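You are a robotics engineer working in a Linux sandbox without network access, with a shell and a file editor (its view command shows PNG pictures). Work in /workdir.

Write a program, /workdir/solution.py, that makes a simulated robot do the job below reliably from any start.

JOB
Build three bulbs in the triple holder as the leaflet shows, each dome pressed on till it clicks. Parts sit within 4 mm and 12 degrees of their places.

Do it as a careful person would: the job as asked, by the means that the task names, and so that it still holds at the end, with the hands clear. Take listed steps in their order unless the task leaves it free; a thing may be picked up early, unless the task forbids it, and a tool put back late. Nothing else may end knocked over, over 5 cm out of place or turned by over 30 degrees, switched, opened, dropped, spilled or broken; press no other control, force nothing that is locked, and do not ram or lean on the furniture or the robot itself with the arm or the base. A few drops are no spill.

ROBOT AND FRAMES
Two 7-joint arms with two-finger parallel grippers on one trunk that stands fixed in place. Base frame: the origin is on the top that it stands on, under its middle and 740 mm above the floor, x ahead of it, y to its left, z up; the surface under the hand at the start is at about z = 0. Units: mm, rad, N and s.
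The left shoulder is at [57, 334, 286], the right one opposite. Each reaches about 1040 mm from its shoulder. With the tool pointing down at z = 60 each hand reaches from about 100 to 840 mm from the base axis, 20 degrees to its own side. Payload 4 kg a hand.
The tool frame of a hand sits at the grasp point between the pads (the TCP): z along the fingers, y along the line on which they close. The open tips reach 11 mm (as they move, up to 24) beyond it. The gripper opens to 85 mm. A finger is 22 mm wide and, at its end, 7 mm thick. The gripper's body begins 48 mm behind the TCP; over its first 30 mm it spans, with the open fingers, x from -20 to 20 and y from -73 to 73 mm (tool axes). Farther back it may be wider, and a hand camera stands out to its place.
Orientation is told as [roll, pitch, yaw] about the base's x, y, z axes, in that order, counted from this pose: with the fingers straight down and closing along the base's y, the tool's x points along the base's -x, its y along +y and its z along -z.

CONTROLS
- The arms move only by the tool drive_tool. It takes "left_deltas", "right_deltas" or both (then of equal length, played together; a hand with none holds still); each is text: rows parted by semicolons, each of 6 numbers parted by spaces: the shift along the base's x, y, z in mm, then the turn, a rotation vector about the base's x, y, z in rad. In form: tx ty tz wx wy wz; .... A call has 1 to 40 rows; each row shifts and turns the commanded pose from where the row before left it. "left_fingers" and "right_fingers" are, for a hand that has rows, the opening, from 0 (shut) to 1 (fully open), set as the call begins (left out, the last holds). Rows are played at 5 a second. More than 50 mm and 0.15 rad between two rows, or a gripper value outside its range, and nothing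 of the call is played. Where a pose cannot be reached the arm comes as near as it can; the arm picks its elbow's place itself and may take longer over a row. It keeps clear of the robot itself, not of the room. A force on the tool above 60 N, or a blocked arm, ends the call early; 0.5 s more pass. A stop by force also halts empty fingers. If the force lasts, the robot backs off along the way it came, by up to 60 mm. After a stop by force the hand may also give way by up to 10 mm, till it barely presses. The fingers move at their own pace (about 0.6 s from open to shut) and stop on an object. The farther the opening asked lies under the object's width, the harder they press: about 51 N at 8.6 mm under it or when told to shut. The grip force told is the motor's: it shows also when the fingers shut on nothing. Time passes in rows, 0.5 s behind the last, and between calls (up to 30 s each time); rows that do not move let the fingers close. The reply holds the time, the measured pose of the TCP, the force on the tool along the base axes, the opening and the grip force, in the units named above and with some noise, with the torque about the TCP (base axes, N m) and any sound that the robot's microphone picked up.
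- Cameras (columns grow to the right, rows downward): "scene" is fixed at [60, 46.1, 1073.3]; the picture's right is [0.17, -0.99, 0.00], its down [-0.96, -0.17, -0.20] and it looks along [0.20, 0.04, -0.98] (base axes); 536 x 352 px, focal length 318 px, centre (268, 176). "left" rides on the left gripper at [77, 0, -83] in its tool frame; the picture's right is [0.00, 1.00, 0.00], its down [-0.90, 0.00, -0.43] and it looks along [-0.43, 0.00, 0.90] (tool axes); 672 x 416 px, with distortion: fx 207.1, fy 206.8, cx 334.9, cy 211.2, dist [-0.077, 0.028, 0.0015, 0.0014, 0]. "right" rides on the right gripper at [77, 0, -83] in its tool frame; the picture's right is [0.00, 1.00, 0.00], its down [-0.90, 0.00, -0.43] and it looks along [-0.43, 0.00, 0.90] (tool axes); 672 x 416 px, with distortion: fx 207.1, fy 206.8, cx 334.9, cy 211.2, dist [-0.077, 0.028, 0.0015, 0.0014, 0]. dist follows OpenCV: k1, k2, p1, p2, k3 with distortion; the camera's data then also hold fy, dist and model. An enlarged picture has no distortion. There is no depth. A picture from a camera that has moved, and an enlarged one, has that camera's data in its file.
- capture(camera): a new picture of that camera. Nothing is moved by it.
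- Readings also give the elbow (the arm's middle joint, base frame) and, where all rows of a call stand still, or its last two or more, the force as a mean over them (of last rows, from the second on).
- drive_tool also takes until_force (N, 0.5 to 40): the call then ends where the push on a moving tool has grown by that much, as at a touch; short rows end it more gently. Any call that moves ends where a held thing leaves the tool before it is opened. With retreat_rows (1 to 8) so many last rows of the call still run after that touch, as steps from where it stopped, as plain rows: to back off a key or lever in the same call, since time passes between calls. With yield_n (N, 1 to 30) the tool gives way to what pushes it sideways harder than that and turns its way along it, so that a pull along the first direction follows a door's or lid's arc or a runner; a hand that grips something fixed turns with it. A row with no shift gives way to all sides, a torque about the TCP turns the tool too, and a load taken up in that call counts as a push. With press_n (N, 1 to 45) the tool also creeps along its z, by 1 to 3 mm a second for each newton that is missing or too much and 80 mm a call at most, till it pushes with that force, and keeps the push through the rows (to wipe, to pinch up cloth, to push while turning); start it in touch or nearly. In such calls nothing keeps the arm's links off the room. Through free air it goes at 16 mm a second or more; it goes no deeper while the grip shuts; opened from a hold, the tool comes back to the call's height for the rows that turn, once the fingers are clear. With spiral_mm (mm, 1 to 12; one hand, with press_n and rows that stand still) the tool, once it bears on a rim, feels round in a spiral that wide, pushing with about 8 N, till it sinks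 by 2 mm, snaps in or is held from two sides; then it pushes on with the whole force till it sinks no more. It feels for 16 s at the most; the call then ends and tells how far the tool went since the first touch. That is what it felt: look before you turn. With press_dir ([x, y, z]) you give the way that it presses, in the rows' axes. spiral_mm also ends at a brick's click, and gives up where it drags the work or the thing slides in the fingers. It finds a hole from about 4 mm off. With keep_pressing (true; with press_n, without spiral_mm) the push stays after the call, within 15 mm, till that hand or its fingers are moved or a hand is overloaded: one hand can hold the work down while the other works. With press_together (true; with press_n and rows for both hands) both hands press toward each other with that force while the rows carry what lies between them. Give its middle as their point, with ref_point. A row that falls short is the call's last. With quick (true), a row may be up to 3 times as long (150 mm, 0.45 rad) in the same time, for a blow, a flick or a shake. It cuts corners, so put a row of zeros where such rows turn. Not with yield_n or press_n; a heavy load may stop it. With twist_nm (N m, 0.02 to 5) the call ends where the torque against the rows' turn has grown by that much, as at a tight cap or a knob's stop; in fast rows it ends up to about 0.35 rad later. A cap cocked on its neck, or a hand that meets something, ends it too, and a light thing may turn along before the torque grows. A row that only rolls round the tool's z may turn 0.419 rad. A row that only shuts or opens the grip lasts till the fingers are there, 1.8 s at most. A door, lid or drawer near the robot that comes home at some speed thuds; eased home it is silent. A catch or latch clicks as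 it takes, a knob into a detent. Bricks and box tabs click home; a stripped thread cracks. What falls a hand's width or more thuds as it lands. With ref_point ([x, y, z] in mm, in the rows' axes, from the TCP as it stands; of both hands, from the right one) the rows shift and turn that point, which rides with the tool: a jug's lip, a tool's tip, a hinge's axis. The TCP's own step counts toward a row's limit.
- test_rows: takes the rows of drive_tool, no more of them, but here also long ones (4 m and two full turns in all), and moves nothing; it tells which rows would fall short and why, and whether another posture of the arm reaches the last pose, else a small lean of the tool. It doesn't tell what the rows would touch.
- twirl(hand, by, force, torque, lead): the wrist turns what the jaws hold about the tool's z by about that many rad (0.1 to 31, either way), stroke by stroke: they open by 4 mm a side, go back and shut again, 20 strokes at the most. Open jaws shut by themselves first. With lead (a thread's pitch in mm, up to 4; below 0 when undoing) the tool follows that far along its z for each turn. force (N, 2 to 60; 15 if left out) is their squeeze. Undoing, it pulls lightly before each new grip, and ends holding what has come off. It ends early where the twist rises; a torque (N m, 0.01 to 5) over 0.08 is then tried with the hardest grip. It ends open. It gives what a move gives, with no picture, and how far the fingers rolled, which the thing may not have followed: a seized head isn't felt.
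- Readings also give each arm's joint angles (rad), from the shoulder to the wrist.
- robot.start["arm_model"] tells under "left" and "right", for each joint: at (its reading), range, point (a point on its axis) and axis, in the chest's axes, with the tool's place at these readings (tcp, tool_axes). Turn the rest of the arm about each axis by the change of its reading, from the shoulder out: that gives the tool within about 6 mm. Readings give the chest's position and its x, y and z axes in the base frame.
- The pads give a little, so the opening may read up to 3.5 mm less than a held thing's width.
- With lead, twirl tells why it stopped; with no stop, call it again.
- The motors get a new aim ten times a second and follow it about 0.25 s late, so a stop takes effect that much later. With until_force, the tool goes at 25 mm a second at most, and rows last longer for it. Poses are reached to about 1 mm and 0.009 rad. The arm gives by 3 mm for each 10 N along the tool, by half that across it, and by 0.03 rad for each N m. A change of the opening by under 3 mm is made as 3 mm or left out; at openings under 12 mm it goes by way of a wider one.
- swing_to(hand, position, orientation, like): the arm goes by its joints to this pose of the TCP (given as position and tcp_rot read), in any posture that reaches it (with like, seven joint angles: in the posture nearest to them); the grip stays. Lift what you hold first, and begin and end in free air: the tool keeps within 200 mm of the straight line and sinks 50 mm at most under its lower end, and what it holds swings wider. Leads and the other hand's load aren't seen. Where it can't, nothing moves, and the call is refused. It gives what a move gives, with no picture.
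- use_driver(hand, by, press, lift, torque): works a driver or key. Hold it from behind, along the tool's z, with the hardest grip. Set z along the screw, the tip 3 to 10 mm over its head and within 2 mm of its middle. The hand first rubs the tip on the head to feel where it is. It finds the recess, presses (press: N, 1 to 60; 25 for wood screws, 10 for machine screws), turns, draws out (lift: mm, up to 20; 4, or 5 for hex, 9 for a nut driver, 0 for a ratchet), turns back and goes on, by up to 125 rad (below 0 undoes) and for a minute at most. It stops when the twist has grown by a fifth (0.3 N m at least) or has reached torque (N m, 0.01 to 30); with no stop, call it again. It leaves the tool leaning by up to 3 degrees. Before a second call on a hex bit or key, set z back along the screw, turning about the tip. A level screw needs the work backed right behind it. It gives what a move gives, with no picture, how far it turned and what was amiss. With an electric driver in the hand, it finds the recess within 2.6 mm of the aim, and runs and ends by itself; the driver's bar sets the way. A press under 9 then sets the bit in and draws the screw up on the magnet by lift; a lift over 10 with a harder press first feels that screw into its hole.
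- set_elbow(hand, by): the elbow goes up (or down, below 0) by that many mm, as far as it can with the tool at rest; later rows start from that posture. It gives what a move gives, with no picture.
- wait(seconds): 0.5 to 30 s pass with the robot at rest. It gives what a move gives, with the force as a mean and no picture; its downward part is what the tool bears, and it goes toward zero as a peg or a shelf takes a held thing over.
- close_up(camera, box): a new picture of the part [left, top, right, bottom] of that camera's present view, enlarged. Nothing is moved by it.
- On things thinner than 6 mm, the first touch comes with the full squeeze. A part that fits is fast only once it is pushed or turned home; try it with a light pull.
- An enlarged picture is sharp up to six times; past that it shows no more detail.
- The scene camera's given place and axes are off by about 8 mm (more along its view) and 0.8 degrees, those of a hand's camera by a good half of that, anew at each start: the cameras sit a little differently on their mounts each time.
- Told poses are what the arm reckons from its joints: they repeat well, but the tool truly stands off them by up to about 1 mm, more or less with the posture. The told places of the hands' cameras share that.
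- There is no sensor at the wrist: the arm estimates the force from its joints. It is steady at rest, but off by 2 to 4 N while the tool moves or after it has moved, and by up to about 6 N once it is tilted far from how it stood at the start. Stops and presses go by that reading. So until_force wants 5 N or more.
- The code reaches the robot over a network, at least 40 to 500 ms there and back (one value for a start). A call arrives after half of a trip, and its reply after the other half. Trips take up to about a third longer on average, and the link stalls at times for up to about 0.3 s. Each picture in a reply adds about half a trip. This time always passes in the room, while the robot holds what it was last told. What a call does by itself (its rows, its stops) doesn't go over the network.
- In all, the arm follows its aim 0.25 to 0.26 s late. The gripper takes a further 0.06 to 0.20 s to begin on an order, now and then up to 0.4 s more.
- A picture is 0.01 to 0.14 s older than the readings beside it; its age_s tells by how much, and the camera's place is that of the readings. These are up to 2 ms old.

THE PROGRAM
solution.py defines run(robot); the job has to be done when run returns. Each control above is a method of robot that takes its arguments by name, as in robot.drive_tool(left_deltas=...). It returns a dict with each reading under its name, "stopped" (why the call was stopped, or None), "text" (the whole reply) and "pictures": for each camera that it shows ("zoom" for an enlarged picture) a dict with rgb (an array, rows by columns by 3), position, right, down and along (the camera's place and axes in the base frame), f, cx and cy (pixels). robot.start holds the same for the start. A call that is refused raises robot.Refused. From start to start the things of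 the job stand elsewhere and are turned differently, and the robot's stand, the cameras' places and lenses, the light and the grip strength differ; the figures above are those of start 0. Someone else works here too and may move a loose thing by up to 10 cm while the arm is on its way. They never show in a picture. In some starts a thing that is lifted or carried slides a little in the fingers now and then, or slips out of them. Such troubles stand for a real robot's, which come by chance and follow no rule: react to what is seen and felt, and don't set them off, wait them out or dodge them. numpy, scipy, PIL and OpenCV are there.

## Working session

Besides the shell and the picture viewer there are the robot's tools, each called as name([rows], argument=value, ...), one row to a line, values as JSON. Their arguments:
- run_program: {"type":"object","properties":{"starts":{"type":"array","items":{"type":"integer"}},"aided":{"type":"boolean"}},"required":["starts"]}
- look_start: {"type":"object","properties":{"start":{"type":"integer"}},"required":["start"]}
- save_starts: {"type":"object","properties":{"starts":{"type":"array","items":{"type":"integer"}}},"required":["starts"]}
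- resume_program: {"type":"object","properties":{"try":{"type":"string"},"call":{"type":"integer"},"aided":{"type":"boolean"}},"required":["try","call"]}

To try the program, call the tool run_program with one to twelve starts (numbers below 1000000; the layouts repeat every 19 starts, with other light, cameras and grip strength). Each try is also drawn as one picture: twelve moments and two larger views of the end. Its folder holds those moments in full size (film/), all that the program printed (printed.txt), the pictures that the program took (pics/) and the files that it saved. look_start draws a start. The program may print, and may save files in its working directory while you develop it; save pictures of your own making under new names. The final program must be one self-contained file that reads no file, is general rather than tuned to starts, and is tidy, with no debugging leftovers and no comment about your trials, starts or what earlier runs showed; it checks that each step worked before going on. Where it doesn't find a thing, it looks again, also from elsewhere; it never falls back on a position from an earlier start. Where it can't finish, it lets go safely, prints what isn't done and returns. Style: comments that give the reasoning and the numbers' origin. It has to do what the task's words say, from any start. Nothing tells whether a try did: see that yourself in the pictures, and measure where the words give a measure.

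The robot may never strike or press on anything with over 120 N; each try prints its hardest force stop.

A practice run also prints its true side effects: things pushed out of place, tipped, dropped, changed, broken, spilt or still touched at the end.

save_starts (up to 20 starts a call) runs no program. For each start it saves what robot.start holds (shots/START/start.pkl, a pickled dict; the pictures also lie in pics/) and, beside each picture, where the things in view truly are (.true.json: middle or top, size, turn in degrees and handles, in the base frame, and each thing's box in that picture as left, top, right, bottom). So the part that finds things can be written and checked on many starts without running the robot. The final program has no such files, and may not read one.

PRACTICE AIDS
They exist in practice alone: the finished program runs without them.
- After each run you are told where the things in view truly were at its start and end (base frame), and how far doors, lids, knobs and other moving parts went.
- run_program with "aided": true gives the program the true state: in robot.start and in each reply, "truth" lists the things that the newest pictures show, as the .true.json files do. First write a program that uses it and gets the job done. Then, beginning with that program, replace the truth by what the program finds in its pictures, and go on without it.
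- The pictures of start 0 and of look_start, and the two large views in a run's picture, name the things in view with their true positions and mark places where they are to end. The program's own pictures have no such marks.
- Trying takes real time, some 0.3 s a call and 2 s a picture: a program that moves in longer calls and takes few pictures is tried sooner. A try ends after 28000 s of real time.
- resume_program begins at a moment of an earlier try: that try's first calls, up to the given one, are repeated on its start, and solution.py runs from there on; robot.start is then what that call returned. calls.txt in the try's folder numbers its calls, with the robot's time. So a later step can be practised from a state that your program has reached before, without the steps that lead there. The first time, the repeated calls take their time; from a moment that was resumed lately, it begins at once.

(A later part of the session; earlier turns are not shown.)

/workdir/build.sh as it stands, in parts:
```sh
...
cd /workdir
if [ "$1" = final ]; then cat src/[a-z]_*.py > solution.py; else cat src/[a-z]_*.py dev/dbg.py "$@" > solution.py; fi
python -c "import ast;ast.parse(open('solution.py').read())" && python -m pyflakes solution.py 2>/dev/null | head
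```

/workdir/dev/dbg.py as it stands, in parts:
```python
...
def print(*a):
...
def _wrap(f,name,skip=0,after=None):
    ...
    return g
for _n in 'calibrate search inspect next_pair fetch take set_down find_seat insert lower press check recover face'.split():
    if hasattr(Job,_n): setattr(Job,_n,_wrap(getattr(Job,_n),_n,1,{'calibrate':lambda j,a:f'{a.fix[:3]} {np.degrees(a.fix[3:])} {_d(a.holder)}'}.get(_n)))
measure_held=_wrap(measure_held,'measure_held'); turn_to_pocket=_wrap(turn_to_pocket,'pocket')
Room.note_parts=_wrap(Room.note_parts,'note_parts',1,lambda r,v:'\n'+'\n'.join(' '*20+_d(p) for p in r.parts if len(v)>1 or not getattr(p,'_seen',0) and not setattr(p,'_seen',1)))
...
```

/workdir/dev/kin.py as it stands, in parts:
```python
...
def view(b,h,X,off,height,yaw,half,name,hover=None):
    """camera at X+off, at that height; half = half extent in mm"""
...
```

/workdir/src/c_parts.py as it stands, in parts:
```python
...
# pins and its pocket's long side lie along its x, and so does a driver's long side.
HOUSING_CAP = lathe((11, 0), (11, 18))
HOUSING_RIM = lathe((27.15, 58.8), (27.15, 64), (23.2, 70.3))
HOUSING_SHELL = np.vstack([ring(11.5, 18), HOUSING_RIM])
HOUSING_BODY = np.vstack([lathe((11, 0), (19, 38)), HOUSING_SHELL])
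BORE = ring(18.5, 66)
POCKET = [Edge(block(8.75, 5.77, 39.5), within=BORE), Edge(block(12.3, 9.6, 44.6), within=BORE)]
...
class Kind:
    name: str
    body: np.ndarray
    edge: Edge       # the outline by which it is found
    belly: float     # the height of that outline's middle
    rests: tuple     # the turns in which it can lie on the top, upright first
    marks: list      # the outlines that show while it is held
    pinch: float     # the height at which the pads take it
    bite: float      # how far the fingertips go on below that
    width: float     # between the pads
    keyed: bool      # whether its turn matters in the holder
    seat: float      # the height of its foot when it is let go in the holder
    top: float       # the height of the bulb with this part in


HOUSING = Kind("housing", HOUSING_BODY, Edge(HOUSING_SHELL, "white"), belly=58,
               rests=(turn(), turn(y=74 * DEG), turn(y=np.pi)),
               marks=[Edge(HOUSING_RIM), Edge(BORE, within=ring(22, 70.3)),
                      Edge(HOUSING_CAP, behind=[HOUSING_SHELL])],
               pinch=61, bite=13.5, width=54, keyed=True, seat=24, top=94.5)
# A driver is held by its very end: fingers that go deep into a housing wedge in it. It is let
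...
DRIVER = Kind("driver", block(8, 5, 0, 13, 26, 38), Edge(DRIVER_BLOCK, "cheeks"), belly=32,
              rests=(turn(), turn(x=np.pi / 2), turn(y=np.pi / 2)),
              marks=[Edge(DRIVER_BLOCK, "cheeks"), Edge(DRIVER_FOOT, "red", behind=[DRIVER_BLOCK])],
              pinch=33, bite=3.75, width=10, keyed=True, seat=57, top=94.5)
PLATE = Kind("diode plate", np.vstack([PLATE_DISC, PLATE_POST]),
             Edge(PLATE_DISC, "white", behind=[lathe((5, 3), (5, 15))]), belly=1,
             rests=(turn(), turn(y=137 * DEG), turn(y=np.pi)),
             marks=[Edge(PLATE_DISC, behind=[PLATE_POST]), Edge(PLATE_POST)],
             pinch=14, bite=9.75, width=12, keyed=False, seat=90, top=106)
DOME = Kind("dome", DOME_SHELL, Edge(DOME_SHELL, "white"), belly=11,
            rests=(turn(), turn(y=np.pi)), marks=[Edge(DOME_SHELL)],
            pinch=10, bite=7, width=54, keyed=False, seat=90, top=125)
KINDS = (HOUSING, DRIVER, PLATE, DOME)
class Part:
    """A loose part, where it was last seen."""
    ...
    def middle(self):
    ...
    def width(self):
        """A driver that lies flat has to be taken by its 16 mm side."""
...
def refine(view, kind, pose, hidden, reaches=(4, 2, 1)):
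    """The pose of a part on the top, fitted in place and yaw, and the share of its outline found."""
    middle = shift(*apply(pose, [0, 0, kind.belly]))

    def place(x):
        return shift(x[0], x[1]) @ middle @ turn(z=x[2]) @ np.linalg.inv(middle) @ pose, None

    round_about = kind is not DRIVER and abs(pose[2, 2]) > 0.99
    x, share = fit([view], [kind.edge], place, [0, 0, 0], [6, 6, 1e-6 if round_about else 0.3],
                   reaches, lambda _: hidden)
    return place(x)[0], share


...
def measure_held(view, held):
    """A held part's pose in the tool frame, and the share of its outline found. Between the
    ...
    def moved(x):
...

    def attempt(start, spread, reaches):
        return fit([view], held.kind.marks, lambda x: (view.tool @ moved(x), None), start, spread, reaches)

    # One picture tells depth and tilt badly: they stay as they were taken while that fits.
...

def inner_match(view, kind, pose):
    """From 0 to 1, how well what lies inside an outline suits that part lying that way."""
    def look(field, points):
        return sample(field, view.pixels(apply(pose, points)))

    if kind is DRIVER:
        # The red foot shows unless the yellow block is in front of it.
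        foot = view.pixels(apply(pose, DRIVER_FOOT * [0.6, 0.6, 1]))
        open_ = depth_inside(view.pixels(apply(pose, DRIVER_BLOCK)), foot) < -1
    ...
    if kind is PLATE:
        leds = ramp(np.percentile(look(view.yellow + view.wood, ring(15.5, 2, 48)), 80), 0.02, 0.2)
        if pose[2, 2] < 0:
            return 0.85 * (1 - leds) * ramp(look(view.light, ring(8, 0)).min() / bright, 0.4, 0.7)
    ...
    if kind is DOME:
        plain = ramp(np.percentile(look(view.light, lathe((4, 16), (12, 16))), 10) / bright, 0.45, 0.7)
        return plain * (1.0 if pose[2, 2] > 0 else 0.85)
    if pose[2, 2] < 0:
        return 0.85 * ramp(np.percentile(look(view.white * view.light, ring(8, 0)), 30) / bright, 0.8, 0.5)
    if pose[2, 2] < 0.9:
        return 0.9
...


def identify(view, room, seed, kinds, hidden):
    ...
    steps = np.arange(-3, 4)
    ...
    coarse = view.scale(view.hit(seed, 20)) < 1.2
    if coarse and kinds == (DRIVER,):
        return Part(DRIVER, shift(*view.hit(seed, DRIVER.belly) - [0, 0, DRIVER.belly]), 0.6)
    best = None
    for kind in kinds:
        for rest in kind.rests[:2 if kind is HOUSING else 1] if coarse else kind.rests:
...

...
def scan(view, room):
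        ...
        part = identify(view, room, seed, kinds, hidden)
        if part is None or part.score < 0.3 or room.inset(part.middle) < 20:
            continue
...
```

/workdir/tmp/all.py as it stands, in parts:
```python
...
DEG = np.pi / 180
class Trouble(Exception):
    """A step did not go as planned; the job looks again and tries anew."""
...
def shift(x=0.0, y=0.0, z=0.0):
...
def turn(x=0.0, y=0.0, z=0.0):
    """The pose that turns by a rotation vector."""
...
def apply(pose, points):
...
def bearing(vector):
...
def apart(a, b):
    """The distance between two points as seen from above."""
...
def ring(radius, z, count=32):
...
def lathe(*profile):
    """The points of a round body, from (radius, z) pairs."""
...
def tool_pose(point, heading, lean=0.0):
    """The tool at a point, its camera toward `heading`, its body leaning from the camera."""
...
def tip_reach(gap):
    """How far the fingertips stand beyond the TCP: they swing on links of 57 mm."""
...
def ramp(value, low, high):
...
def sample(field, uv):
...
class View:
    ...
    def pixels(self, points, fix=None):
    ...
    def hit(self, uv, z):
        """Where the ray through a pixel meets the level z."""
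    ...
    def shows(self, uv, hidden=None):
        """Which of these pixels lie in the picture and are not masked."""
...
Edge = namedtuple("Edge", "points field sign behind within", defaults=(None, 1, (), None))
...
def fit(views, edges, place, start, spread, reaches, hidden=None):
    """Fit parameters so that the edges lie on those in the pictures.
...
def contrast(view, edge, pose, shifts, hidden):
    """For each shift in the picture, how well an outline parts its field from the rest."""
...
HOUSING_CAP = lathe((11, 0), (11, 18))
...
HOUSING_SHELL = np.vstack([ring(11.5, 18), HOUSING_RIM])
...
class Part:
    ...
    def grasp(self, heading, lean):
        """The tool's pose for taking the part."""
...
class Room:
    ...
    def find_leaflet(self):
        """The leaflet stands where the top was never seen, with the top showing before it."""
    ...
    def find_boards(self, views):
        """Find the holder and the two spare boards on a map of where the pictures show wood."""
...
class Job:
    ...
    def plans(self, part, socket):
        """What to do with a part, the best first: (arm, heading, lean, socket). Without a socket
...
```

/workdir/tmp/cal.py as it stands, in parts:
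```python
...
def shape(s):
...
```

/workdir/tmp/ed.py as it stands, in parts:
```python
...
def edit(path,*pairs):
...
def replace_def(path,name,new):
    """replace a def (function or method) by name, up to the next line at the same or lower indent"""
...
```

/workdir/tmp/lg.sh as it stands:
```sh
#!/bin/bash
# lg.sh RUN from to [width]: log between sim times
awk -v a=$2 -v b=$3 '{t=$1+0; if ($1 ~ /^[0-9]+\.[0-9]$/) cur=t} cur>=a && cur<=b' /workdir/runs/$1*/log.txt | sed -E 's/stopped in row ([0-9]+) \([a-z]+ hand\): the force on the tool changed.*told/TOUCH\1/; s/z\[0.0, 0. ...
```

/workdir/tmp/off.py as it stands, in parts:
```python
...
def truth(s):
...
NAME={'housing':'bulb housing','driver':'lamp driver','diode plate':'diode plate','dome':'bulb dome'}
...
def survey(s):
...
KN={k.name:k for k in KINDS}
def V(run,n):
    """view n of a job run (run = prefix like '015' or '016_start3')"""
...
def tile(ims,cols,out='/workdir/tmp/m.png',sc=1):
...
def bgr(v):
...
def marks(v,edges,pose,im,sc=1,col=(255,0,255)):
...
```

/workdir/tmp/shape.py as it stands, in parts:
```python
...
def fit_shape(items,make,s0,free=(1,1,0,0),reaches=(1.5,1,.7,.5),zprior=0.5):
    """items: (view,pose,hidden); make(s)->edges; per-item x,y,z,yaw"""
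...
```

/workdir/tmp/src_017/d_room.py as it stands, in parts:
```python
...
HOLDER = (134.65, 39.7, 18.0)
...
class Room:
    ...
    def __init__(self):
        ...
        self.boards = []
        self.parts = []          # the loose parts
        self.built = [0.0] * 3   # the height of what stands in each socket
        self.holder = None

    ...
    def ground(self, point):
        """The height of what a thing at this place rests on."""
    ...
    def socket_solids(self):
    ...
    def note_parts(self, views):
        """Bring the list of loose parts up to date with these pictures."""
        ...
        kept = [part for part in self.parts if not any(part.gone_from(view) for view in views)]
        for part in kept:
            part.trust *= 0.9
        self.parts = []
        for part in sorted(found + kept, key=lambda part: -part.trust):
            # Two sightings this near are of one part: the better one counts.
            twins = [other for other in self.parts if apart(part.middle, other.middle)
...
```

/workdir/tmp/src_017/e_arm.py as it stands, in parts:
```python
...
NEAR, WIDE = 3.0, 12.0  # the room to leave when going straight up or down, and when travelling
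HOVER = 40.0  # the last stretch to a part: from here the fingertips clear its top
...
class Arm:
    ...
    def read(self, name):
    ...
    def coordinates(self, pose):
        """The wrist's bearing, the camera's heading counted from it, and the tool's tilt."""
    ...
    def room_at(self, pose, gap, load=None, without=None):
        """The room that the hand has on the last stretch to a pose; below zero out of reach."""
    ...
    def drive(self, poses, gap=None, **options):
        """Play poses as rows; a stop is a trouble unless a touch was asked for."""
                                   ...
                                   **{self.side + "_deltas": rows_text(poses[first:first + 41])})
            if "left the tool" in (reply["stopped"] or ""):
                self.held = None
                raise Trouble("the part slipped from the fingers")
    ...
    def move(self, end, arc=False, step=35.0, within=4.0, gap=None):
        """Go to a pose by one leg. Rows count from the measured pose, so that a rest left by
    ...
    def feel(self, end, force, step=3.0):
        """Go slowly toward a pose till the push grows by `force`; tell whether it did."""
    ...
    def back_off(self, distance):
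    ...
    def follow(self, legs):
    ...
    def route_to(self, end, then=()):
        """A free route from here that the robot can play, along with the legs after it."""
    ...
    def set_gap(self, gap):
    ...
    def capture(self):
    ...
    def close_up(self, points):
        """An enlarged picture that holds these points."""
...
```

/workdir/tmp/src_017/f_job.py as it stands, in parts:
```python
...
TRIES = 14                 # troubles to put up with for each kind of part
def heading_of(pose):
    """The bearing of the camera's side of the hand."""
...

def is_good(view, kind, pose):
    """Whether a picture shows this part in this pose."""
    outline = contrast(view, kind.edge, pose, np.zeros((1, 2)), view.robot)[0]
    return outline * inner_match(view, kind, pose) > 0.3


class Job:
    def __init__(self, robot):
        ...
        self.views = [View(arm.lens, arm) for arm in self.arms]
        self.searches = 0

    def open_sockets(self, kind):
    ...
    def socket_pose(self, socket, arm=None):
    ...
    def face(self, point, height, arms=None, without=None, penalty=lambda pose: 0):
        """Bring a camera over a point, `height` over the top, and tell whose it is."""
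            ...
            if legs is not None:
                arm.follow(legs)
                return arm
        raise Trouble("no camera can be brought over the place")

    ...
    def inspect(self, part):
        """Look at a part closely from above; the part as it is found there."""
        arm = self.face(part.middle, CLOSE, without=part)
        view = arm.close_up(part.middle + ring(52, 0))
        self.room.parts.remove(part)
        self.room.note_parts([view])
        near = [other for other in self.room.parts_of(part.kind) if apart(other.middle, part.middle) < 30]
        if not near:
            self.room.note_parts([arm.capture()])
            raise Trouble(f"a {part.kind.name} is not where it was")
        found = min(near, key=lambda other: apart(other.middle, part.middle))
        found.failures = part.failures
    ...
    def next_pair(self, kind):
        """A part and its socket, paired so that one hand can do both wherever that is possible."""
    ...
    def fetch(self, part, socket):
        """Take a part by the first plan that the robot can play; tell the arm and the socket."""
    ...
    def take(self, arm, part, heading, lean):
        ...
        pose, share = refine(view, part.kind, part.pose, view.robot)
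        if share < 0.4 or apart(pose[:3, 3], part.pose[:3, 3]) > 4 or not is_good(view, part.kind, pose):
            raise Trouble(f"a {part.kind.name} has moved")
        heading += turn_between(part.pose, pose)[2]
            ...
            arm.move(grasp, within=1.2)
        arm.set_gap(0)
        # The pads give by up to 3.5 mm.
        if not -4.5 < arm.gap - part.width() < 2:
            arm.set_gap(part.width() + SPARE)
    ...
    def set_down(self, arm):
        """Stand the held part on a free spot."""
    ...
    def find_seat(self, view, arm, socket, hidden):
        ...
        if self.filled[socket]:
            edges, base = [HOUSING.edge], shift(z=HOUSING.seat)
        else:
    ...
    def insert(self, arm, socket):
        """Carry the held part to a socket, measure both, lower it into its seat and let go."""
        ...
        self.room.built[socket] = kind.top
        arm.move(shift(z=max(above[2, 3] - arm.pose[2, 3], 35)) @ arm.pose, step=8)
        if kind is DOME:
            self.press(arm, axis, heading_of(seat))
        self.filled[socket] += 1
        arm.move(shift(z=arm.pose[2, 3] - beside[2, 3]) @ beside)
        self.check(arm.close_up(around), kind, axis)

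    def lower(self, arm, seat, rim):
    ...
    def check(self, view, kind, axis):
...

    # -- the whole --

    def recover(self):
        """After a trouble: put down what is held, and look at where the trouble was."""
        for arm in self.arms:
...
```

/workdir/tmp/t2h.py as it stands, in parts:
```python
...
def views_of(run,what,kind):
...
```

```bash
cd /workdir; python - <<'E'
import sys; sys.path.insert(0,'tmp'); from ed import *
edit('c_parts.py',
"""    seat: float      # the height of its foot when it is let go in the holder
""","""    home: float      # the height of its foot in the finished bulb
    seat: float      # the same when it is let go
""",
"keyed=True, seat=24, top=94.5)","keyed=True, home=24, seat=24, top=94.5)",
"keyed=True, seat=57, top=94.5)","keyed=True, home=50, seat=57, top=94.5)",
"keyed=False, seat=90, top=106)","keyed=False, home=90, seat=90, top=106)",
"keyed=False, seat=90, top=125)","keyed=False, home=88, seat=90, top=121)",
"""    def attempt(start, spread, reaches):
        return fit([view], held.kind.marks, lambda x: (view.tool @ moved(x), None), start, spread, reaches)
""","""    # A dome is thin, and the grip makes it oval.
    squeeze = np.diag([1, view.arm.gap / DOME.width if held.kind is DOME else 1, 1, 1])

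    def attempt(start, spread, reaches):
        return fit([view], held.kind.marks, lambda x: (view.tool @ squeeze @ moved(x), None),
                   start, spread, reaches)
""",
"""def inner_match(view, kind, pose):""",'''def is_home(view, kind, axis):
    """Whether a picture from above shows a part in its place in the socket with this axis."""
    home = axis @ shift(z=kind.home)
    edges = kind.marks if kind is PLATE else [kind.edge]
    x, share = fit([view], edges, lambda x: (home @ shift(*x[:3]) @ turn(z=x[3]), None),
                   [0, 0, 0, 0], [1, 1, 2, 0.05], (2, 1, 0.6))
    if kind is PLATE and diodes(view, home) < 0.5:
        return False
    return share > 0.6 and np.hypot(x[0], x[1]) < 2.5 and abs(x[2]) < 2.5


def diodes(view, pose):
    """From 0 to 1, how clearly a plate's ring of yellow diodes shows."""
    uv = view.pixels(apply(pose, ring(15.5, 2, 48)))
    return ramp(np.percentile(sample(view.yellow + view.wood, uv), 80), 0.02, 0.2)


def inner_match(view, kind, pose):''',
"""        leds = ramp(np.percentile(look(view.yellow + view.wood, ring(15.5, 2, 48)), 80), 0.02, 0.2)
""","""        leds = diodes(view, pose)
""",
"""        plain = ramp(np.percentile(look(view.light, lathe((4, 16), (12, 16))), 10) / bright, 0.45, 0.7)
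        return plain * (1.0 if pose[2, 2] > 0 else 0.85)
""","""        # A dome is plain, unless the edge of a shadow runs across it.
        plain = ramp(np.percentile(look(view.light, lathe((4, 16), (12, 16))), 10) / bright, 0.45, 0.7)
        return max(plain, 0.45) * (1.0 if pose[2, 2] > 0 else 0.85)
""",
"""    if coarse and kinds == (DRIVER,):
        return Part(DRIVER, shift(*view.hit(seed, DRIVER.belly) - [0, 0, DRIVER.belly]), 0.6)
""","""    if coarse and kinds == (DRIVER,):
        on_wood = room.ground(view.hit(seed, HOLDER[2]))
        return Part(DRIVER, shift(*view.hit(seed, DRIVER.belly) - [0, 0, DRIVER.belly]), 0.3 if on_wood else 0.6)
""",
"part.score < 0.3 or","part.score <= 0.3 or")
edit('d_room.py',
"""        for part in kept:
            part.trust *= 0.9
        self.parts = []
        for part in sorted(found + kept, key=lambda part: -part.trust):
""","""        self.parts = []
        for part in sorted(found + kept, key=lambda part: -part.trust * (0.8 if part in kept else 1)):
""")
edit('e_arm.py',
"""            if "left the tool" in (reply["stopped"] or ""):
""","""            if self.held and ("left the tool" in (reply["stopped"] or "") or self.gap < self.held.kind.width - 4.8):
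""")
edit('f_job.py',
'''def is_good(view, kind, pose):
    """Whether a picture shows this part in this pose."""
    outline = contrast(view, kind.edge, pose, np.zeros((1, 2)), view.robot)[0]
    return outline * inner_match(view, kind, pose) > 0.3


''','',
"""        if share < 0.4 or apart(pose[:3, 3], part.pose[:3, 3]) > 4 or not is_good(view, part.kind, pose):
""","""        if share < 0.4 or apart(pose[:3, 3], part.pose[:3, 3]) > 4:
""",
"""        self.searches = 0
""","""        self.due = None          # the socket that a part is on its way to, till it is seen there
        self.searches = 0
""",
"""        view = arm.close_up(part.middle + ring(52, 0))
        self.room.parts.remove(part)
        self.room.note_parts([view])
""","""        view = arm.close_up(part.middle + ring(52, 0))
        self.room.parts.remove(part)
        self.room.note_parts([view, arm.capture()])
""",
"""            self.room.note_parts([arm.capture()])
            raise Trouble(f"a {part.kind.name} is not where it was")
""","""            raise Trouble(f"a {part.kind.name} is not where it was")
""",
"""        arm.set_gap(0)
        # The pads give by up to 3.5 mm.
""","""        # A thin dome gets about two thirds of the full grip. The pads give by up to 3.5 mm.
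        arm.set_gap(part.width() - 5.5 if part.kind is DOME else 0)
""",
"""        arm.follow(legs)
        rim = self.room.socket_solids()[socket].top
""","""        self.due = socket
        self.link.sounds.clear()
        arm.follow(legs)
        rim = self.room.socket_solids()[socket].top
""",
"""        arm.move(shift(z=max(above[2, 3] - arm.pose[2, 3], 35)) @ arm.pose, step=8)
        if kind is DOME:
            self.press(arm, axis, heading_of(seat))
        self.filled[socket] += 1
        arm.move(shift(z=arm.pose[2, 3] - beside[2, 3]) @ beside)
        self.check(arm.close_up(around), kind, axis)
""","""        arm.move(shift(z=HOVER) @ arm.pose, step=8)
""",
"edges, base = [HOUSING.edge], shift(z=HOUSING.seat)","edges, base = [HOUSING.edge], shift(z=HOUSING.home)")
replace_def('f_job.py','press','''
    def touch(self, arm, socket, height):
        """Set the shut fingers lightly on what stands in a socket, about this high."""
        top = apply(self.socket_pose(socket, arm), [0, 0, height + tip_reach(0)])
        # Under load the arm gives away from its base, by up to 5 mm; it starts a little short.
        top -= 1.5 * apply(turn(z=bearing(top - arm.shoulder)), [1, 0, 0])
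        arm.set_gap(0)
        poses = [tool_pose(top, heading_of(arm.pose) + step) for step in np.arange(12) * 30 * DEG]
        for pose in sorted(poses, key=lambda pose: abs(arm.coordinates(pose)[1] - arm.coordinates(arm.pose)[1])):
            hover = shift(z=25) @ pose
            if arm.room_at(pose, 0, without=socket) > NEAR:
                legs = arm.route_to(hover, then=[(hover, pose, False)])
                if legs is not None:
                    arm.follow(legs)
                    arm.feel(shift(z=-5) @ pose, 7, step=2.5)
                    return
        raise Trouble("no way to the socket")

    def press(self, arm, socket):
        """Press a dome on its crown, harder each time, till it clicks."""
        def clicked():
            return any("snap" in sound for sound in self.link.sounds)

        self.touch(arm, socket, DOME.top)
        for force in (20, 30, 38, 45, 45):
            if not clicked():
                arm.drive([arm.pose] * 7, press_n=force)
        arm.back_off(25)
        if not clicked():
            raise Trouble("a dome did not click")

    def look_into(self, socket, kind, arms):
        """Look into a socket from above; tell the arm, and whether the part is in its place."""
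        top = apply(self.socket_pose(socket), [0, 0, HOUSING.top])
        arm = self.face(top, 255, arms, socket)
        return arm, is_home(arm.close_up(top + ring(36, 0)), kind, self.socket_pose(socket, arm))

    def finish(self, kind):
        """See whether the part that was due has arrived, and count it."""
        socket = self.due
        arm, home = self.look_into(socket, kind, sorted(self.arms, key=lambda arm: arm.parked))
        if not home:
            self.due = None
            raise Trouble(f"a {kind.name} is not in its place")
        self.room.built[socket] = kind.top
        if kind is DOME:
            self.press(arm, socket)
        self.filled[socket] += 1
        self.due = None
''')
replace_def('f_job.py','check','')
replace_def('f_job.py','install','''
    def deliver(self, kind):
        """Bring a part to its socket, or else to a spot from where it can be brought there."""
        part, socket = self.next_pair(kind)
        part.failures += 1
        arm, socket = self.fetch(self.inspect(part), socket)
        if socket is None:
            self.set_down(arm)
        else:
            self.insert(arm, socket)

    def install(self, kind):
        """Put a part of this kind into every socket."""
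        troubles, troubled = 0, False
        while self.open_sockets(kind):
            try:
                if troubled:
                    troubled = False
                    self.recover()
                if self.due is None:
                    self.deliver(kind)
                else:
                    self.finish(kind)
            except Trouble as trouble:
                troubles, troubled = troubles + 1, True
                if troubles > TRIES:
                    raise
                print(f"Trying again: {trouble}.")
''')
s=open('src/f_job.py').read().replace('\n\n\n    # -- the whole','\n\n    # -- the whole'); open('src/f_job.py','w').write(s)
s=open('dev/dbg.py').read().replace("press check recover","press touch look_into finish recover").replace("turn_to_pocket=_wrap","is_home=_wrap(is_home,'is_home'); turn_to_pocket=_wrap"); open('dev/dbg.py','w').write(s)
E
./build.sh; cat > tmp/t3.py <<'E'
exec(open('/workdir/tmp/t2h.py').read())
for (v,p,_),t in zip(items,tags):
    if t[1]=='measure_held':
        P,s=measure_held(v,v.arm.held); print(t,(P-v.arm.held.pose)[:3,3],P[:3,2],s)
for run in ('017_start0','017_start3','017_start6'):
  for kind in KINDS:
    o=[]
    for n in views_of(run,'take',kind.name)[:4]:
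        v=V(run,n); c=v.hit((336,208),11); p=min([p for p in v.room.parts if p.kind is kind],key=lambda p:apart(p.middle,c)); pose,s=refine(v,kind,p.pose,v.robot); o.append((round(s,2),round(apart(pose[:3,3],p.pose[:3,3]),1)))
    print(kind.name,o)
E
python tmp/t3.py
```

```text
('017_start0', 'measure_held', 55) [-0.29 -0.37 -0.06] [ 0.  0. -1.] 1.0
('017_start0', 'measure_held', 59) [-0.34  0.99 -0.06] [-0.    0.01 -1.  ] 1.0
('017_start0', 'measure_held', 105) [ 1.25  1.2  -0.01] [ 0. -0. -1.] 1.0
('017_start3', 'measure_held', 68) [ 0.3  -0.44 -0.04] [-0. -0. -1.] 1.0
('017_start3', 'measure_held', 72) [ 0.85  0.1  -0.03] [ 0.  0. -1.] 1.0
('017_start3', 'measure_held', 88) [-0.66 -0.43  0.02] [-0.  0. -1.] 0.9791666666666666
('017_start6', 'measure_held', 55) [ 0.13 -0.24 -0.08] [-0.01 -0.   -1.  ] 0.9795918367346939
('017_start6', 'measure_held', 59) [ 1.37 -0.27 -0.07] [ 0.01  0.   -1.  ] 1.0
('017_start6', 'measure_held', 63) [ 0.08 -0.2   0.05] [ 0.  0. -1.] 0.9591836734693877
housing [(np.float64(0.81), np.float64(0.6)), (np.float64(0.95), np.float64(0.5)), (np.float64(0.95), np.float64(0.9))]
driver [(np.float64(0.86), np.float64(0.8)), (np.float64(0.89), np.float64(0.4)), (np.float64(0.88), np.float64(0.6))]
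diode plate [(np.float64(1.0), np.float64(0.6)), (np.float64(1.0), np.float64(0.6)), (np.float64(1.0), np.float64(0.5))]
dome [(np.float64(1.0), np.float64(0.2)), (np.float64(0.98), np.float64(0.0)), (np.float64(1.0), np.float64(0.6)), (np.float64(1.0), np.float64(0.4))]
housing [(np.float64(0.97), np.float64(1.7)), (np.float64(0.89), np.float64(0.2)), (np.float64(0.47), np.float64(1.4)), (np.float64(1.0), np.float64(1.1))]
driver [(np.float64(0.89), np.float64(0.5)), (np.float64(0.91), np.float64(1.7)), (np.float64(0.83), np.float64(0.4))]
diode plate [(np.float64(0.95), np.float64(0.4)), (np.float64(0.94), np.float64(0.6)), (np.float64(1.0), np.float64(0.5)), (np.float64(1.0), np.float64(0.6))]
dome [(np.float64(1.0), np.float64(0.3)), (np.float64(1.0), np.float64(1.3)), (np.float64(0.98), np.float64(0.4)), (np.float64(1.0), np.float64(0.3))]
housing [(np.float64(0.98), np.float64(0.7)), (np.float64(1.0), np.float64(0.2)), (np.float64(1.0), np.float64(0.3))]
driver [(np.float64(0.92), np.float64(0.2)), (np.float64(0.89), np.float64(0.8)), (np.float64(0.89), np.float64(0.2))]
diode plate [(np.float64(0.98), np.float64(0.3)), (np.float64(1.0), np.float64(0.8)), (np.float64(0.7), np.float64(1.1))]
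dome [(np.float64(1.0), np.float64(2.4)), (np.float64(0.98), np.float64(0.2)), (np.float64(1.0), np.float64(0.6))]
```

```bash
cd /workdir; cat > tmp/t3.py <<'E'
exec(open('/workdir/tmp/off.py').read())
vs=[V('017_start3',n) for n in(25,28,29)]
p=[p for p in vs[2].room.parts if p.kind is HOUSING and not p.upright][0]
mid=shift(*p.middle)
def pl(x): return shift(*x[:3])@mid@turn(z=x[3])@np.linalg.inv(mid)@p.pose@shift(z=58)@turn(y=x[4])@shift(z=-58),None
x,s=fit(vs,[HOUSING.edge,Edge(HOUSING_CAP,behind=[HOUSING_SHELL])],pl,np.zeros(5),[3,3,3,.2,.2],(4,2,1,.6)); print(x,np.degrees(x[3:]),s)
P=pl(x)[0]; print(apply(P,HOUSING.body)[:,2].min(), apply(P,HOUSING_CAP)[:,2].min())
ims=[marks(v,[HOUSING.edge,Edge(HOUSING_CAP,behind=[HOUSING_SHELL])],P,bgr(v)) for v in vs]
ims.append(bgr(V('017_start3',30)))
tile(ims,2)
E
python tmp/t3.py; tmp/lg.sh 017_start3 243 280 150 | head -40
```

```text
[-0.61  0.6  -2.76 -0.02  0.03] [-0.93  1.47] 0.608843537414966
-2.2837281379863317 -1.4034504786764614
  243.8     . drive l 5  [337.0, 81.1, 73.6] F [1.2, 0.2, -0.8] g 53.0 q3 -0.162 ez 663   
  243.8   -> (left, None)  cpu1.8
  243.8 set_down left
  247.7   . drive l 10  [343.2, 58.4, 79.6] F [-0.2, 0.3, 1.2] g 53.0 q3 -0.265 ez 623   
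  250.6   . drive l 10  [350.4, 35.8, 85.2] F [1.1, 0.8, 1.5] g 53.0 q3 -0.099 ez 542   
  252.9   . drive l 4  [333.5, 5.5, 76.9] F [1.3, -0.2, 1.7] g 53.0 q3 -0.138 ez 538   
  256.0   . drive l 11 {'until_force': 6} [333.9, 5.5, 66.4] F [0.7, -0.3, 3.7] g 53.0 q3 -0.14 ez 528 stopped in row 11 (left hand): the force on the
  257.8   . drive l 3 {'fingers': 0.78} [333.9, 5.5, 66.4] F [0.6, -0.4, 3.3] g 66.0 q3 -0.14 ez 528   
  259.6   . drive l 5  [351.4, 35.4, 86.8] F [1.1, -0.3, 2.8] g 66.0 q3 -0.103 ez 544   
  259.6 next_pair housing
  259.6   -> (<housing [330.   0.  58.] yaw -120 zz 1.00 s1.00 t0.00 o0>, 2)
  259.6 inspect <housing [330.   0.  58.] yaw -120 zz 1.00 s1.00 t0.00 o0>
  259.6   face [330.0, 0.0, 58.0] 215.00
  261.1     . drive l 1  [353.5, 38.1, 89.3] F [1.1, -1.1, 1.4] g 66.0 q3 -0.098 ez 545   
  263.7     . drive l 8  [309.0, 38.9, 111.6] F [0.4, 0.9, 0.7] g 66.0 q3 -0.126 ez 653   
  266.3     . drive l 8  [262.8, 38.2, 130.7] F [2.0, -0.5, 0.1] g 66.0 q3 0.021 ez 679   
  266.3     -> left
  266.3   V30 left f 427
  266.3   note_parts (V30)
  266.3     -> None 
                    <housing [330.6  -1.   58. ] yaw 0 zz 1.00 s0.79 t1.34 o0> cpu0.0
  266.3   pocket V30 P[330.63  -1.02   0.  ]h0.0
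  266.3     -> P[330.63  -1.02   0.  ]h158.7
  266.3   -> <housing [330.6  -1.   58. ] yaw 159 zz 1.00 s0.79 t1.34 o1>
  266.3 fetch <housing [330.6  -1.   58. ] yaw 159 zz 1.00 s0.79 t1.34 o1> 2
  271.1   . drive l 14  [359.2, 411.3, 409.4] F [-0.1, -1.1, -0.4] g 66.0 q3 0.583 ez 707   
  273.7   . drive r 3 {'fingers': 0.79} [214.5, -599.3, 410.4] F [0.0, -0.1, -0.2] g 67.3 q3 0.501 ez 707   
  277.8   . drive r 10  [273.1, -300.5, 259.5] F [0.1, -0.5, -0.1] g 67.3 q3 -0.164 ez 701   
```

View /workdir/tmp/m.png

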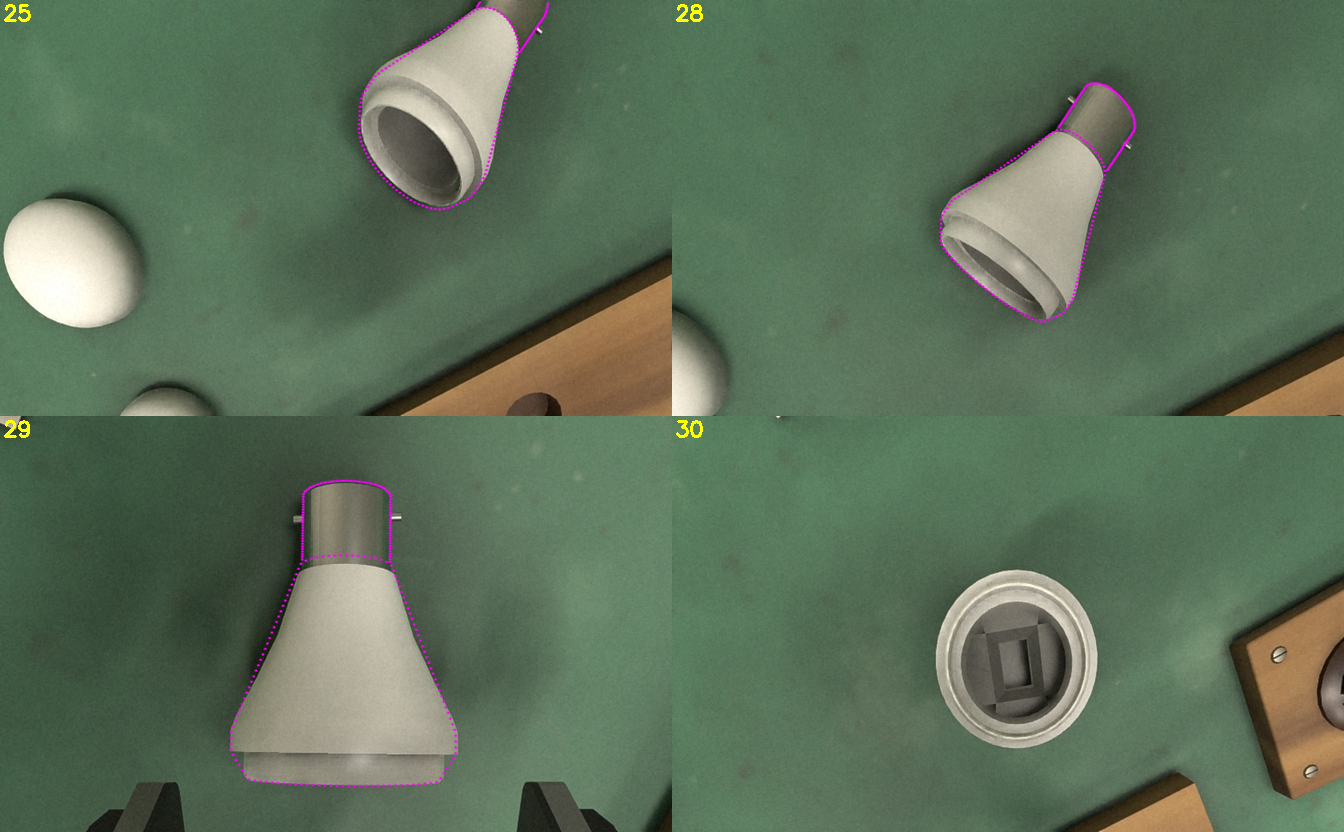

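```bash
cd /workdir; cat > tmp/t3.py <<'E'
exec(open('/workdir/tmp/off.py').read()); exec(open('/workdir/tmp/shape.py').read())
vs=[V('017_start3',n) for n in(25,28,29)]
p=[p for p in vs[2].room.parts if p.kind is HOUSING and not p.upright][0]
def make(s):
    r1,z1,r2,z2,z3=s
    sh=lathe((r2,z2),(27.1,z3),(27.1,64)); nk=lathe((r1,z1),(r2,z2)); cap=lathe((11,0),(11,z1)); lip=lathe((23.5,64),(23.3,70.3))
    return [Edge(sh,None,1,[nk,lip]),Edge(nk,None,1,[sh,cap]),Edge(cap,None,1,[nk,sh]),Edge(lip,None,1,[sh])]
s=[11.3,20,17,36,58]; mid=shift(*p.middle)
def pl(x): return shift(*x[:3])@mid@turn(z=x[3])@np.linalg.inv(mid)@p.pose@shift(z=58)@turn(y=x[4])@shift(z=-58),None
for _ in range(3):
    x,sh=fit(vs,make(s),pl,np.zeros(5),[3,3,1,.2,.2],(4,2,1,.6)); print(x,np.degrees(x[3:]),sh)
    P=pl(x)[0]; s,X=fit_shape([(v,P,v.robot) for v in vs],make,s,zprior=.1)
print(apply(P,HOUSING.body)[:,2].min(), apply(P,HOUSING_CAP)[:,2].min())
tile([marks(v,make(s),P,bgr(v)) for v in vs[1:]],2)
E
python tmp/t3.py
```

```text
[-0.21 -0.04 -0.14 -0.02  0.01] [-1.01  0.8 ] 0.8388059701492537
shape [12.18 19.81 17.09 36.01 56.86] mad 0.057
[-0.37  0.49 -1.19 -0.02  0.  ] [-1.09  0.26] 0.8053097345132744
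shape [12.2  19.87 17.03 35.95 57.17] mad 0.057
[-0.38  0.47 -0.78 -0.02 -0.  ] [-1.07 -0.09] 0.7905604719764012
shape [12.19 19.88 17.02 36.   57.36] mad 0.063
-0.8642251914012569 -0.8642251914012569
```

View /workdir/tmp/m.png

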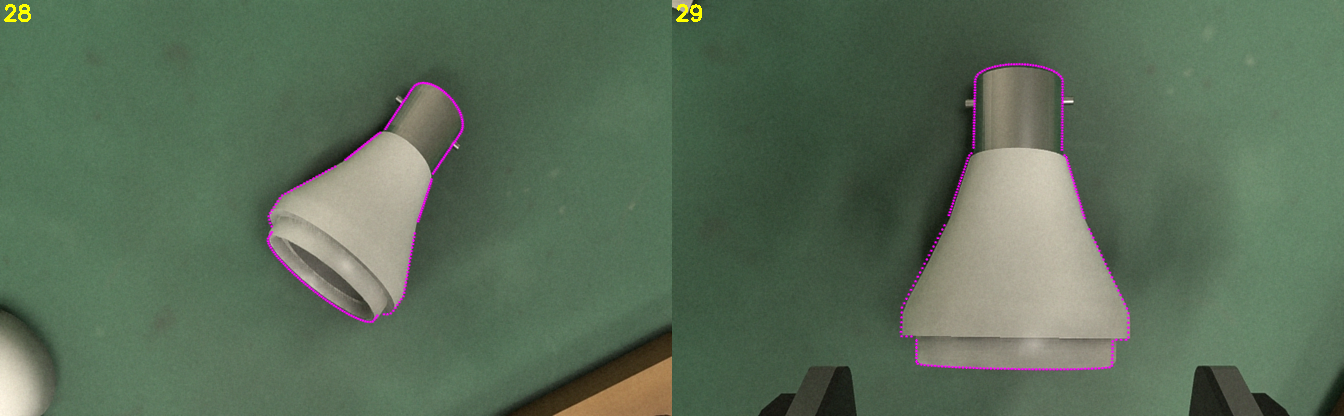

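```bash
cd /workdir; python - <<'E'
import sys; sys.path.insert(0,'tmp'); from ed import *
edit('c_parts.py',
"""HOUSING_CAP = lathe((11, 0), (11, 18))
HOUSING_RIM = lathe((27.15, 58.8), (27.15, 64), (23.2, 70.3))
HOUSING_SHELL = np.vstack([ring(11.5, 18), HOUSING_RIM])
HOUSING_BODY = np.vstack([lathe((11, 0), (19, 38)), HOUSING_SHELL])
""","""HOUSING_CAP = lathe((11, 0), (11, 20))
HOUSING_NECK = lathe((12.2, 20), (17, 36))
HOUSING_CUP = lathe((17, 36), (27.1, 57.5), (27.1, 64))
HOUSING_LIP = lathe((23.5, 64), (23.3, 70.3))
HOUSING_RIM = lathe((27.15, 58.8), (27.15, 64), (23.2, 70.3))
HOUSING_SHELL = np.vstack([ring(11.5, 20), HOUSING_RIM])
HOUSING_BODY = np.vstack([HOUSING_CAP, HOUSING_CUP, HOUSING_LIP])
HOUSING_SIDES = [Edge(HOUSING_CAP, behind=[HOUSING_NECK, HOUSING_CUP]),
                 Edge(HOUSING_NECK, behind=[HOUSING_CAP, HOUSING_CUP]),
                 Edge(HOUSING_CUP, "white", behind=[HOUSING_NECK, HOUSING_LIP]),
                 Edge(HOUSING_LIP, "white", behind=[HOUSING_CUP])]
""",
"""    x, share = fit([view], [kind.edge], place, [0, 0, 0], [6, 6, 1e-6 if round_about else 0.3],
                   reaches, lambda _: hidden)
""","""    edges = HOUSING_SIDES if kind is HOUSING and not round_about else [kind.edge]
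    x, share = fit([view], edges, place, [0, 0, 0], [6, 6, 1e-6 if round_about else 0.3],
                   reaches, lambda _: hidden)
""")
E
cat > tmp/dry.py <<'E'
exec(open('/workdir/tmp/off.py').read())
def world(s):
    room,Vs=survey(s); room.find_leaflet(); room.find_boards(Vs)
    job=Job.__new__(Job); job.room=room; job.link=Vs[-1].arm.link; job.arms=job.link.arms; job.filled=[0,0,0]; job.searches=0
    for a in job.arms: a.room=room; a.holder=room.holder; a.parked=False
    for name,x,y,yaw in truth(s):
        for k,n in NAME.items():
            if n==name: p=Part(KN[k],shift(x,y)@turn(z=yaw*DEG)); p.oriented=True; room.parts.append(p)
    return job
if __name__=='__main__':
  for s in map(int,sys.argv[1:]):
    job=world(s); room=job.room; out=[]; t=time.time()
    for kind in KINDS:
        while job.open_sockets(kind):
            job.search=lambda *k:None
            try: part,socket=job.next_pair(kind)
            except Trouble: out.append('MISSING'); job.filled=[KINDS.index(kind)+1]*3; break
            pl=next(job.plans(part,socket),None); tag=f'{kind.name[:2]}'
            if pl is None: out.append(f'{tag}{part.middle[:2].round()}NONE')
            else:
                arm,h,lean,tg=pl
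                out.append(f'{tag}:{arm.side[0]}'+('' if tg is not None else f'>stage{part.middle[:2].round()}l{lean/DEG:.0f}'))
                if tg is not None: socket=tg
            room.parts.remove(part); job.filled[socket]+=1; room.built[socket]=kind.top
    print(s,room.holder[:2,3].round(),round(bearing(room.holder[:2,0])/DEG),' '.join(out),round(time.time()-t),flush=True)
E
(python tmp/dry.py 0 1 2 3 4 5 6 7 8 9 > tmp/d1.txt 2>&1 & python tmp/dry.py 10 11 12 13 14 15 16 17 18 > tmp/d2.txt 2>&1; wait); cat tmp/d1.txt tmp/d2.txt
```

```text
0 [296. -76.] 89 ho:l ho:l ho:l dr:l dr:r dr:r di:r di:r di:r do:r do:l do:l 1
1 [ 300. -224.] 91 ho:r ho:r ho:r>stage[ 165. -236.]l-22 dr:r dr:r dr:r>stage[ 501. -496.]l38 di:r di:r di:r do:r do:r do:l 3
2 [ 300. -172.] 91 ho:l ho:l ho:l dr:l dr:r dr:r>stage[ 145. -254.]l-45 di:r di:r di:r do:r do:l do:l 2
3 [ 252. -224.] 89 ho:l ho:l ho:l dr:l dr:l dr:r di:r di:r di:r>stage[ 130. -639.]l0 do:r do:r do:l 3
4 [ 300. -172.] 89 ho:r ho:l ho:r dr:r dr:r dr:r>stage[ 168. -272.]l-38 di:r di:r di:r do:r do:l do:l 2
5 [300. -80.] 89 ho:r ho:r ho:l dr:r dr:r dr:r>stage[ 111. -398.]l-38 di:r di:r di:r>stage[ 108. -216.]l-30 do:r do:r do:l 3
6 [300. -76.] 88 ho:l ho:r ho:l dr:r dr:r dr:r di:r di:l di:r do:r do:l do:l 1
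7 [ 300. -128.] 88 ho:r ho:r ho:l dr:r dr:r dr:r di:r di:l di:r do:l do:l do:l 1
8 [ 304. -176.] 91 ho:l ho:l ho:l dr[ 353. -249.]NONE dr:r dr:r>stage[  86. -419.]l-45 di:r di:r di:r>stage[ 137. -248.]l-30 do:r do:l do:r 4
9 [ 336. -128.] 136 ho:r ho:r ho:l dr:r dr:r dr:r di:r di:r di:r do:r do:l do:r 1
10 [300. -76.] 91 ho:l ho:l ho:l>stage[ 82. 194.]l-22 dr:r dr:r>stage[ 483. -365.]l22 dr:r>stage[ 208. -485.]l-7 di:r di:l di:r do:r do:l do:l 4
11 [300.  24.] 91 ho:r ho:l ho:r dr:l dr:r dr:r>stage[ 132. -217.]l-30 di:r di:r di:r do:l do:l do:l 2
12 [ 300. -176.] 89 ho:r ho:r ho:l dr:l dr:r dr:r di:l di:r di:r do:r do:l do:l 1
13 [ 300. -172.] 91 ho:l ho:r ho:r dr:r dr:r dr:r di:r di:r di:r>stage[ 179. -383.]l-22 do:l do:l do:l 2
14 [ 300. -180.] 91 ho:r ho:r ho:r dr:r dr:r dr[ 188. -351.]NONE di:r di:r di:r do:r do:l do:r 2
15 [ 252. -176.] 89 ho:l ho:l ho:r dr[ 147. -269.]NONE dr:r>stage[ 122. -441.]l-38 dr[  61. -256.]NONE di:l di:r di:r>stage[ 142. -205.]l-30 do:l do:l do:l 5
16 [ 252. -228.] 89 ho:l ho:l ho:l>stage[174. 264.]l-22 dr:r dr:r dr:r>stage[  89. -603.]l0 di:r di:r di:r>stage[ 380. -645.]l0 do:l do:l do:r 5
17 [ 248. -128.] 91 ho:l ho:l ho:l>stage[ 36. 201.]l-22 dr:r>stage[ 322. -222.]l-45 dr:l dr:r di:r di:r>stage[ 126. -470.]l-22 di:r>stage[  19. -221.]l-30 do:r do:r do:r 5
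18 [ 252. -128.] 89 ho:l ho:l ho:l>stage[204. 365.]l-22 dr:l dr:r dr:r di:l di:r di:r do:r do:l do:l 2
```

```bash
cd /workdir; cat > tmp/t5.py <<'E'
__name__='x'; exec(open('/workdir/tmp/dry.py').read())
for s,xy in((8,(353,-249)),(14,(188,-351)),(15,(147,-269)),(15,(61,-256)),(1,(501,-496)),(17,(322,-222)),(10,(483,-365))):
    job=world(s); room=job.room; room.built=[94.5]*3; job.filled=[1,1,1]
    room.parts=[p for p in room.parts if p.kind is not HOUSING]
    part=min(room.parts,key=lambda p:apart(p.middle,xy)); yaw=bearing(part.pose[:2,0])
    print('L',s,xy,'yaw',round(yaw/DEG),'leaflet',np.round(room.leaflet[:3],1),'near',[(p.kind.name[:2],p.middle[:2]) for p in room.parts if 0<apart(p.middle,part.middle)<110])
    for arm in job.arms:
        o=[]
        for d in range(0,360,15):
            ok=[int(l) for l in np.arange(-60,61,7.5) if arm.room_at(part.grasp(yaw+d*DEG,l*DEG),30,without=part)>NEAR]
            if ok: o.append(f'{d}:{ok[0]}..{ok[-1]}')
        print('  ',arm.side,' '.join(o))
E
python tmp/t5.py
```

```text
L 8 (353, -249) yaw 119 leaflet [ 600.  -264.    -1.5] near [('di', array([ 396., -325.])), ('do', array([ 422., -214.]))]
   left 60:0..15 75:0..30 90:0..37 105:7..22 240:-15..0 255:-30..0 270:-30..0 285:-22..-7
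   right 240:-30..0 255:-30..0 270:-30..0 285:-22..-7
L 14 (188, -351) yaw -140 leaflet [ 620.  -176.    -1.6] near []
   left 
   right 30:-52..-52 45:-52..-45 60:-45..-37 75:-45..-30 90:-45..-30 105:-45..-22 120:-52..-22 135:-45..-22 150:-45..-22 210:-37..-37 225:-45..-45
L 15 (147, -269) yaw -168 leaflet [ 540.  -156.    -1.5] near [('di', array([ 142., -205.])), ('dr', array([  61., -256.]))]
   left 
   right 240:-37..-30 255:-45..-37 270:-45..-37
L 15 (61, -256) yaw 34 leaflet [ 540.  -156.    -1.5] near [('dr', array([ 147., -269.])), ('di', array([ 142., -205.]))]
   left 
   right 30:-52..-52 45:-52..-37
L 1 (501, -496) yaw -33 leaflet [ 616.  -240.    -1.7] near []
   left 0:60..60 345:52..60
   right 0:22..37 15:15..37 30:7..37 45:15..60 60:30..60 75:30..60 90:30..52 105:30..45 120:-7..37 135:0..45 150:15..37 165:-52..-52 210:-37..-37 225:-52..7 240:-45..7 255:-52..7 270:-52..7 285:-45..7 300:-37..7 315:-45..0 330:-45..-15 345:-37..52
L 17 (322, -222) yaw -77 leaflet [ 508.  -188.    -1.6] near [('dr', array([ 344., -172.]))]
   left 15:-15..-15 30:-15..0 45:-7..7 60:-7..15 75:-7..15 90:-7..15 105:-7..7 120:-15..0 135:-30..-15 150:-37..-30 225:-7..15 240:-7..22 255:-15..22 270:-7..22 285:-7..30 300:0..30 315:15..45 330:30..37
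   right 0:-52..-30 15:-37..-15 30:-22..0 45:-7..7 60:-7..7 75:-7..7 90:-7..7 105:-7..7 120:-15..0 135:-30..-15 150:-37..-30 165:45..60 180:30..60 195:15..45 210:0..37 225:-7..30 240:-7..15 255:-7..-7 330:30..37 345:-52..-45
L 10 (483, -365) yaw 2 leaflet [ 612.  -152.    -1.6] near []
   left 150:-30..-22 165:-52..-30 285:22..60 300:22..60 315:22..60 330:22..60 345:30..60
   right 0:22..30 15:22..30 30:22..60 45:15..60 60:7..45 75:7..45 90:22..37 105:-52..45 120:-52..-7 135:-30..0 150:-30..-15 195:-30..-22 210:-45..15 225:-45..15 240:-45..7 255:-45..-7 270:-37..-22 285:-45..60 300:7..60 315:0..60 330:0..30 345:22..30
```

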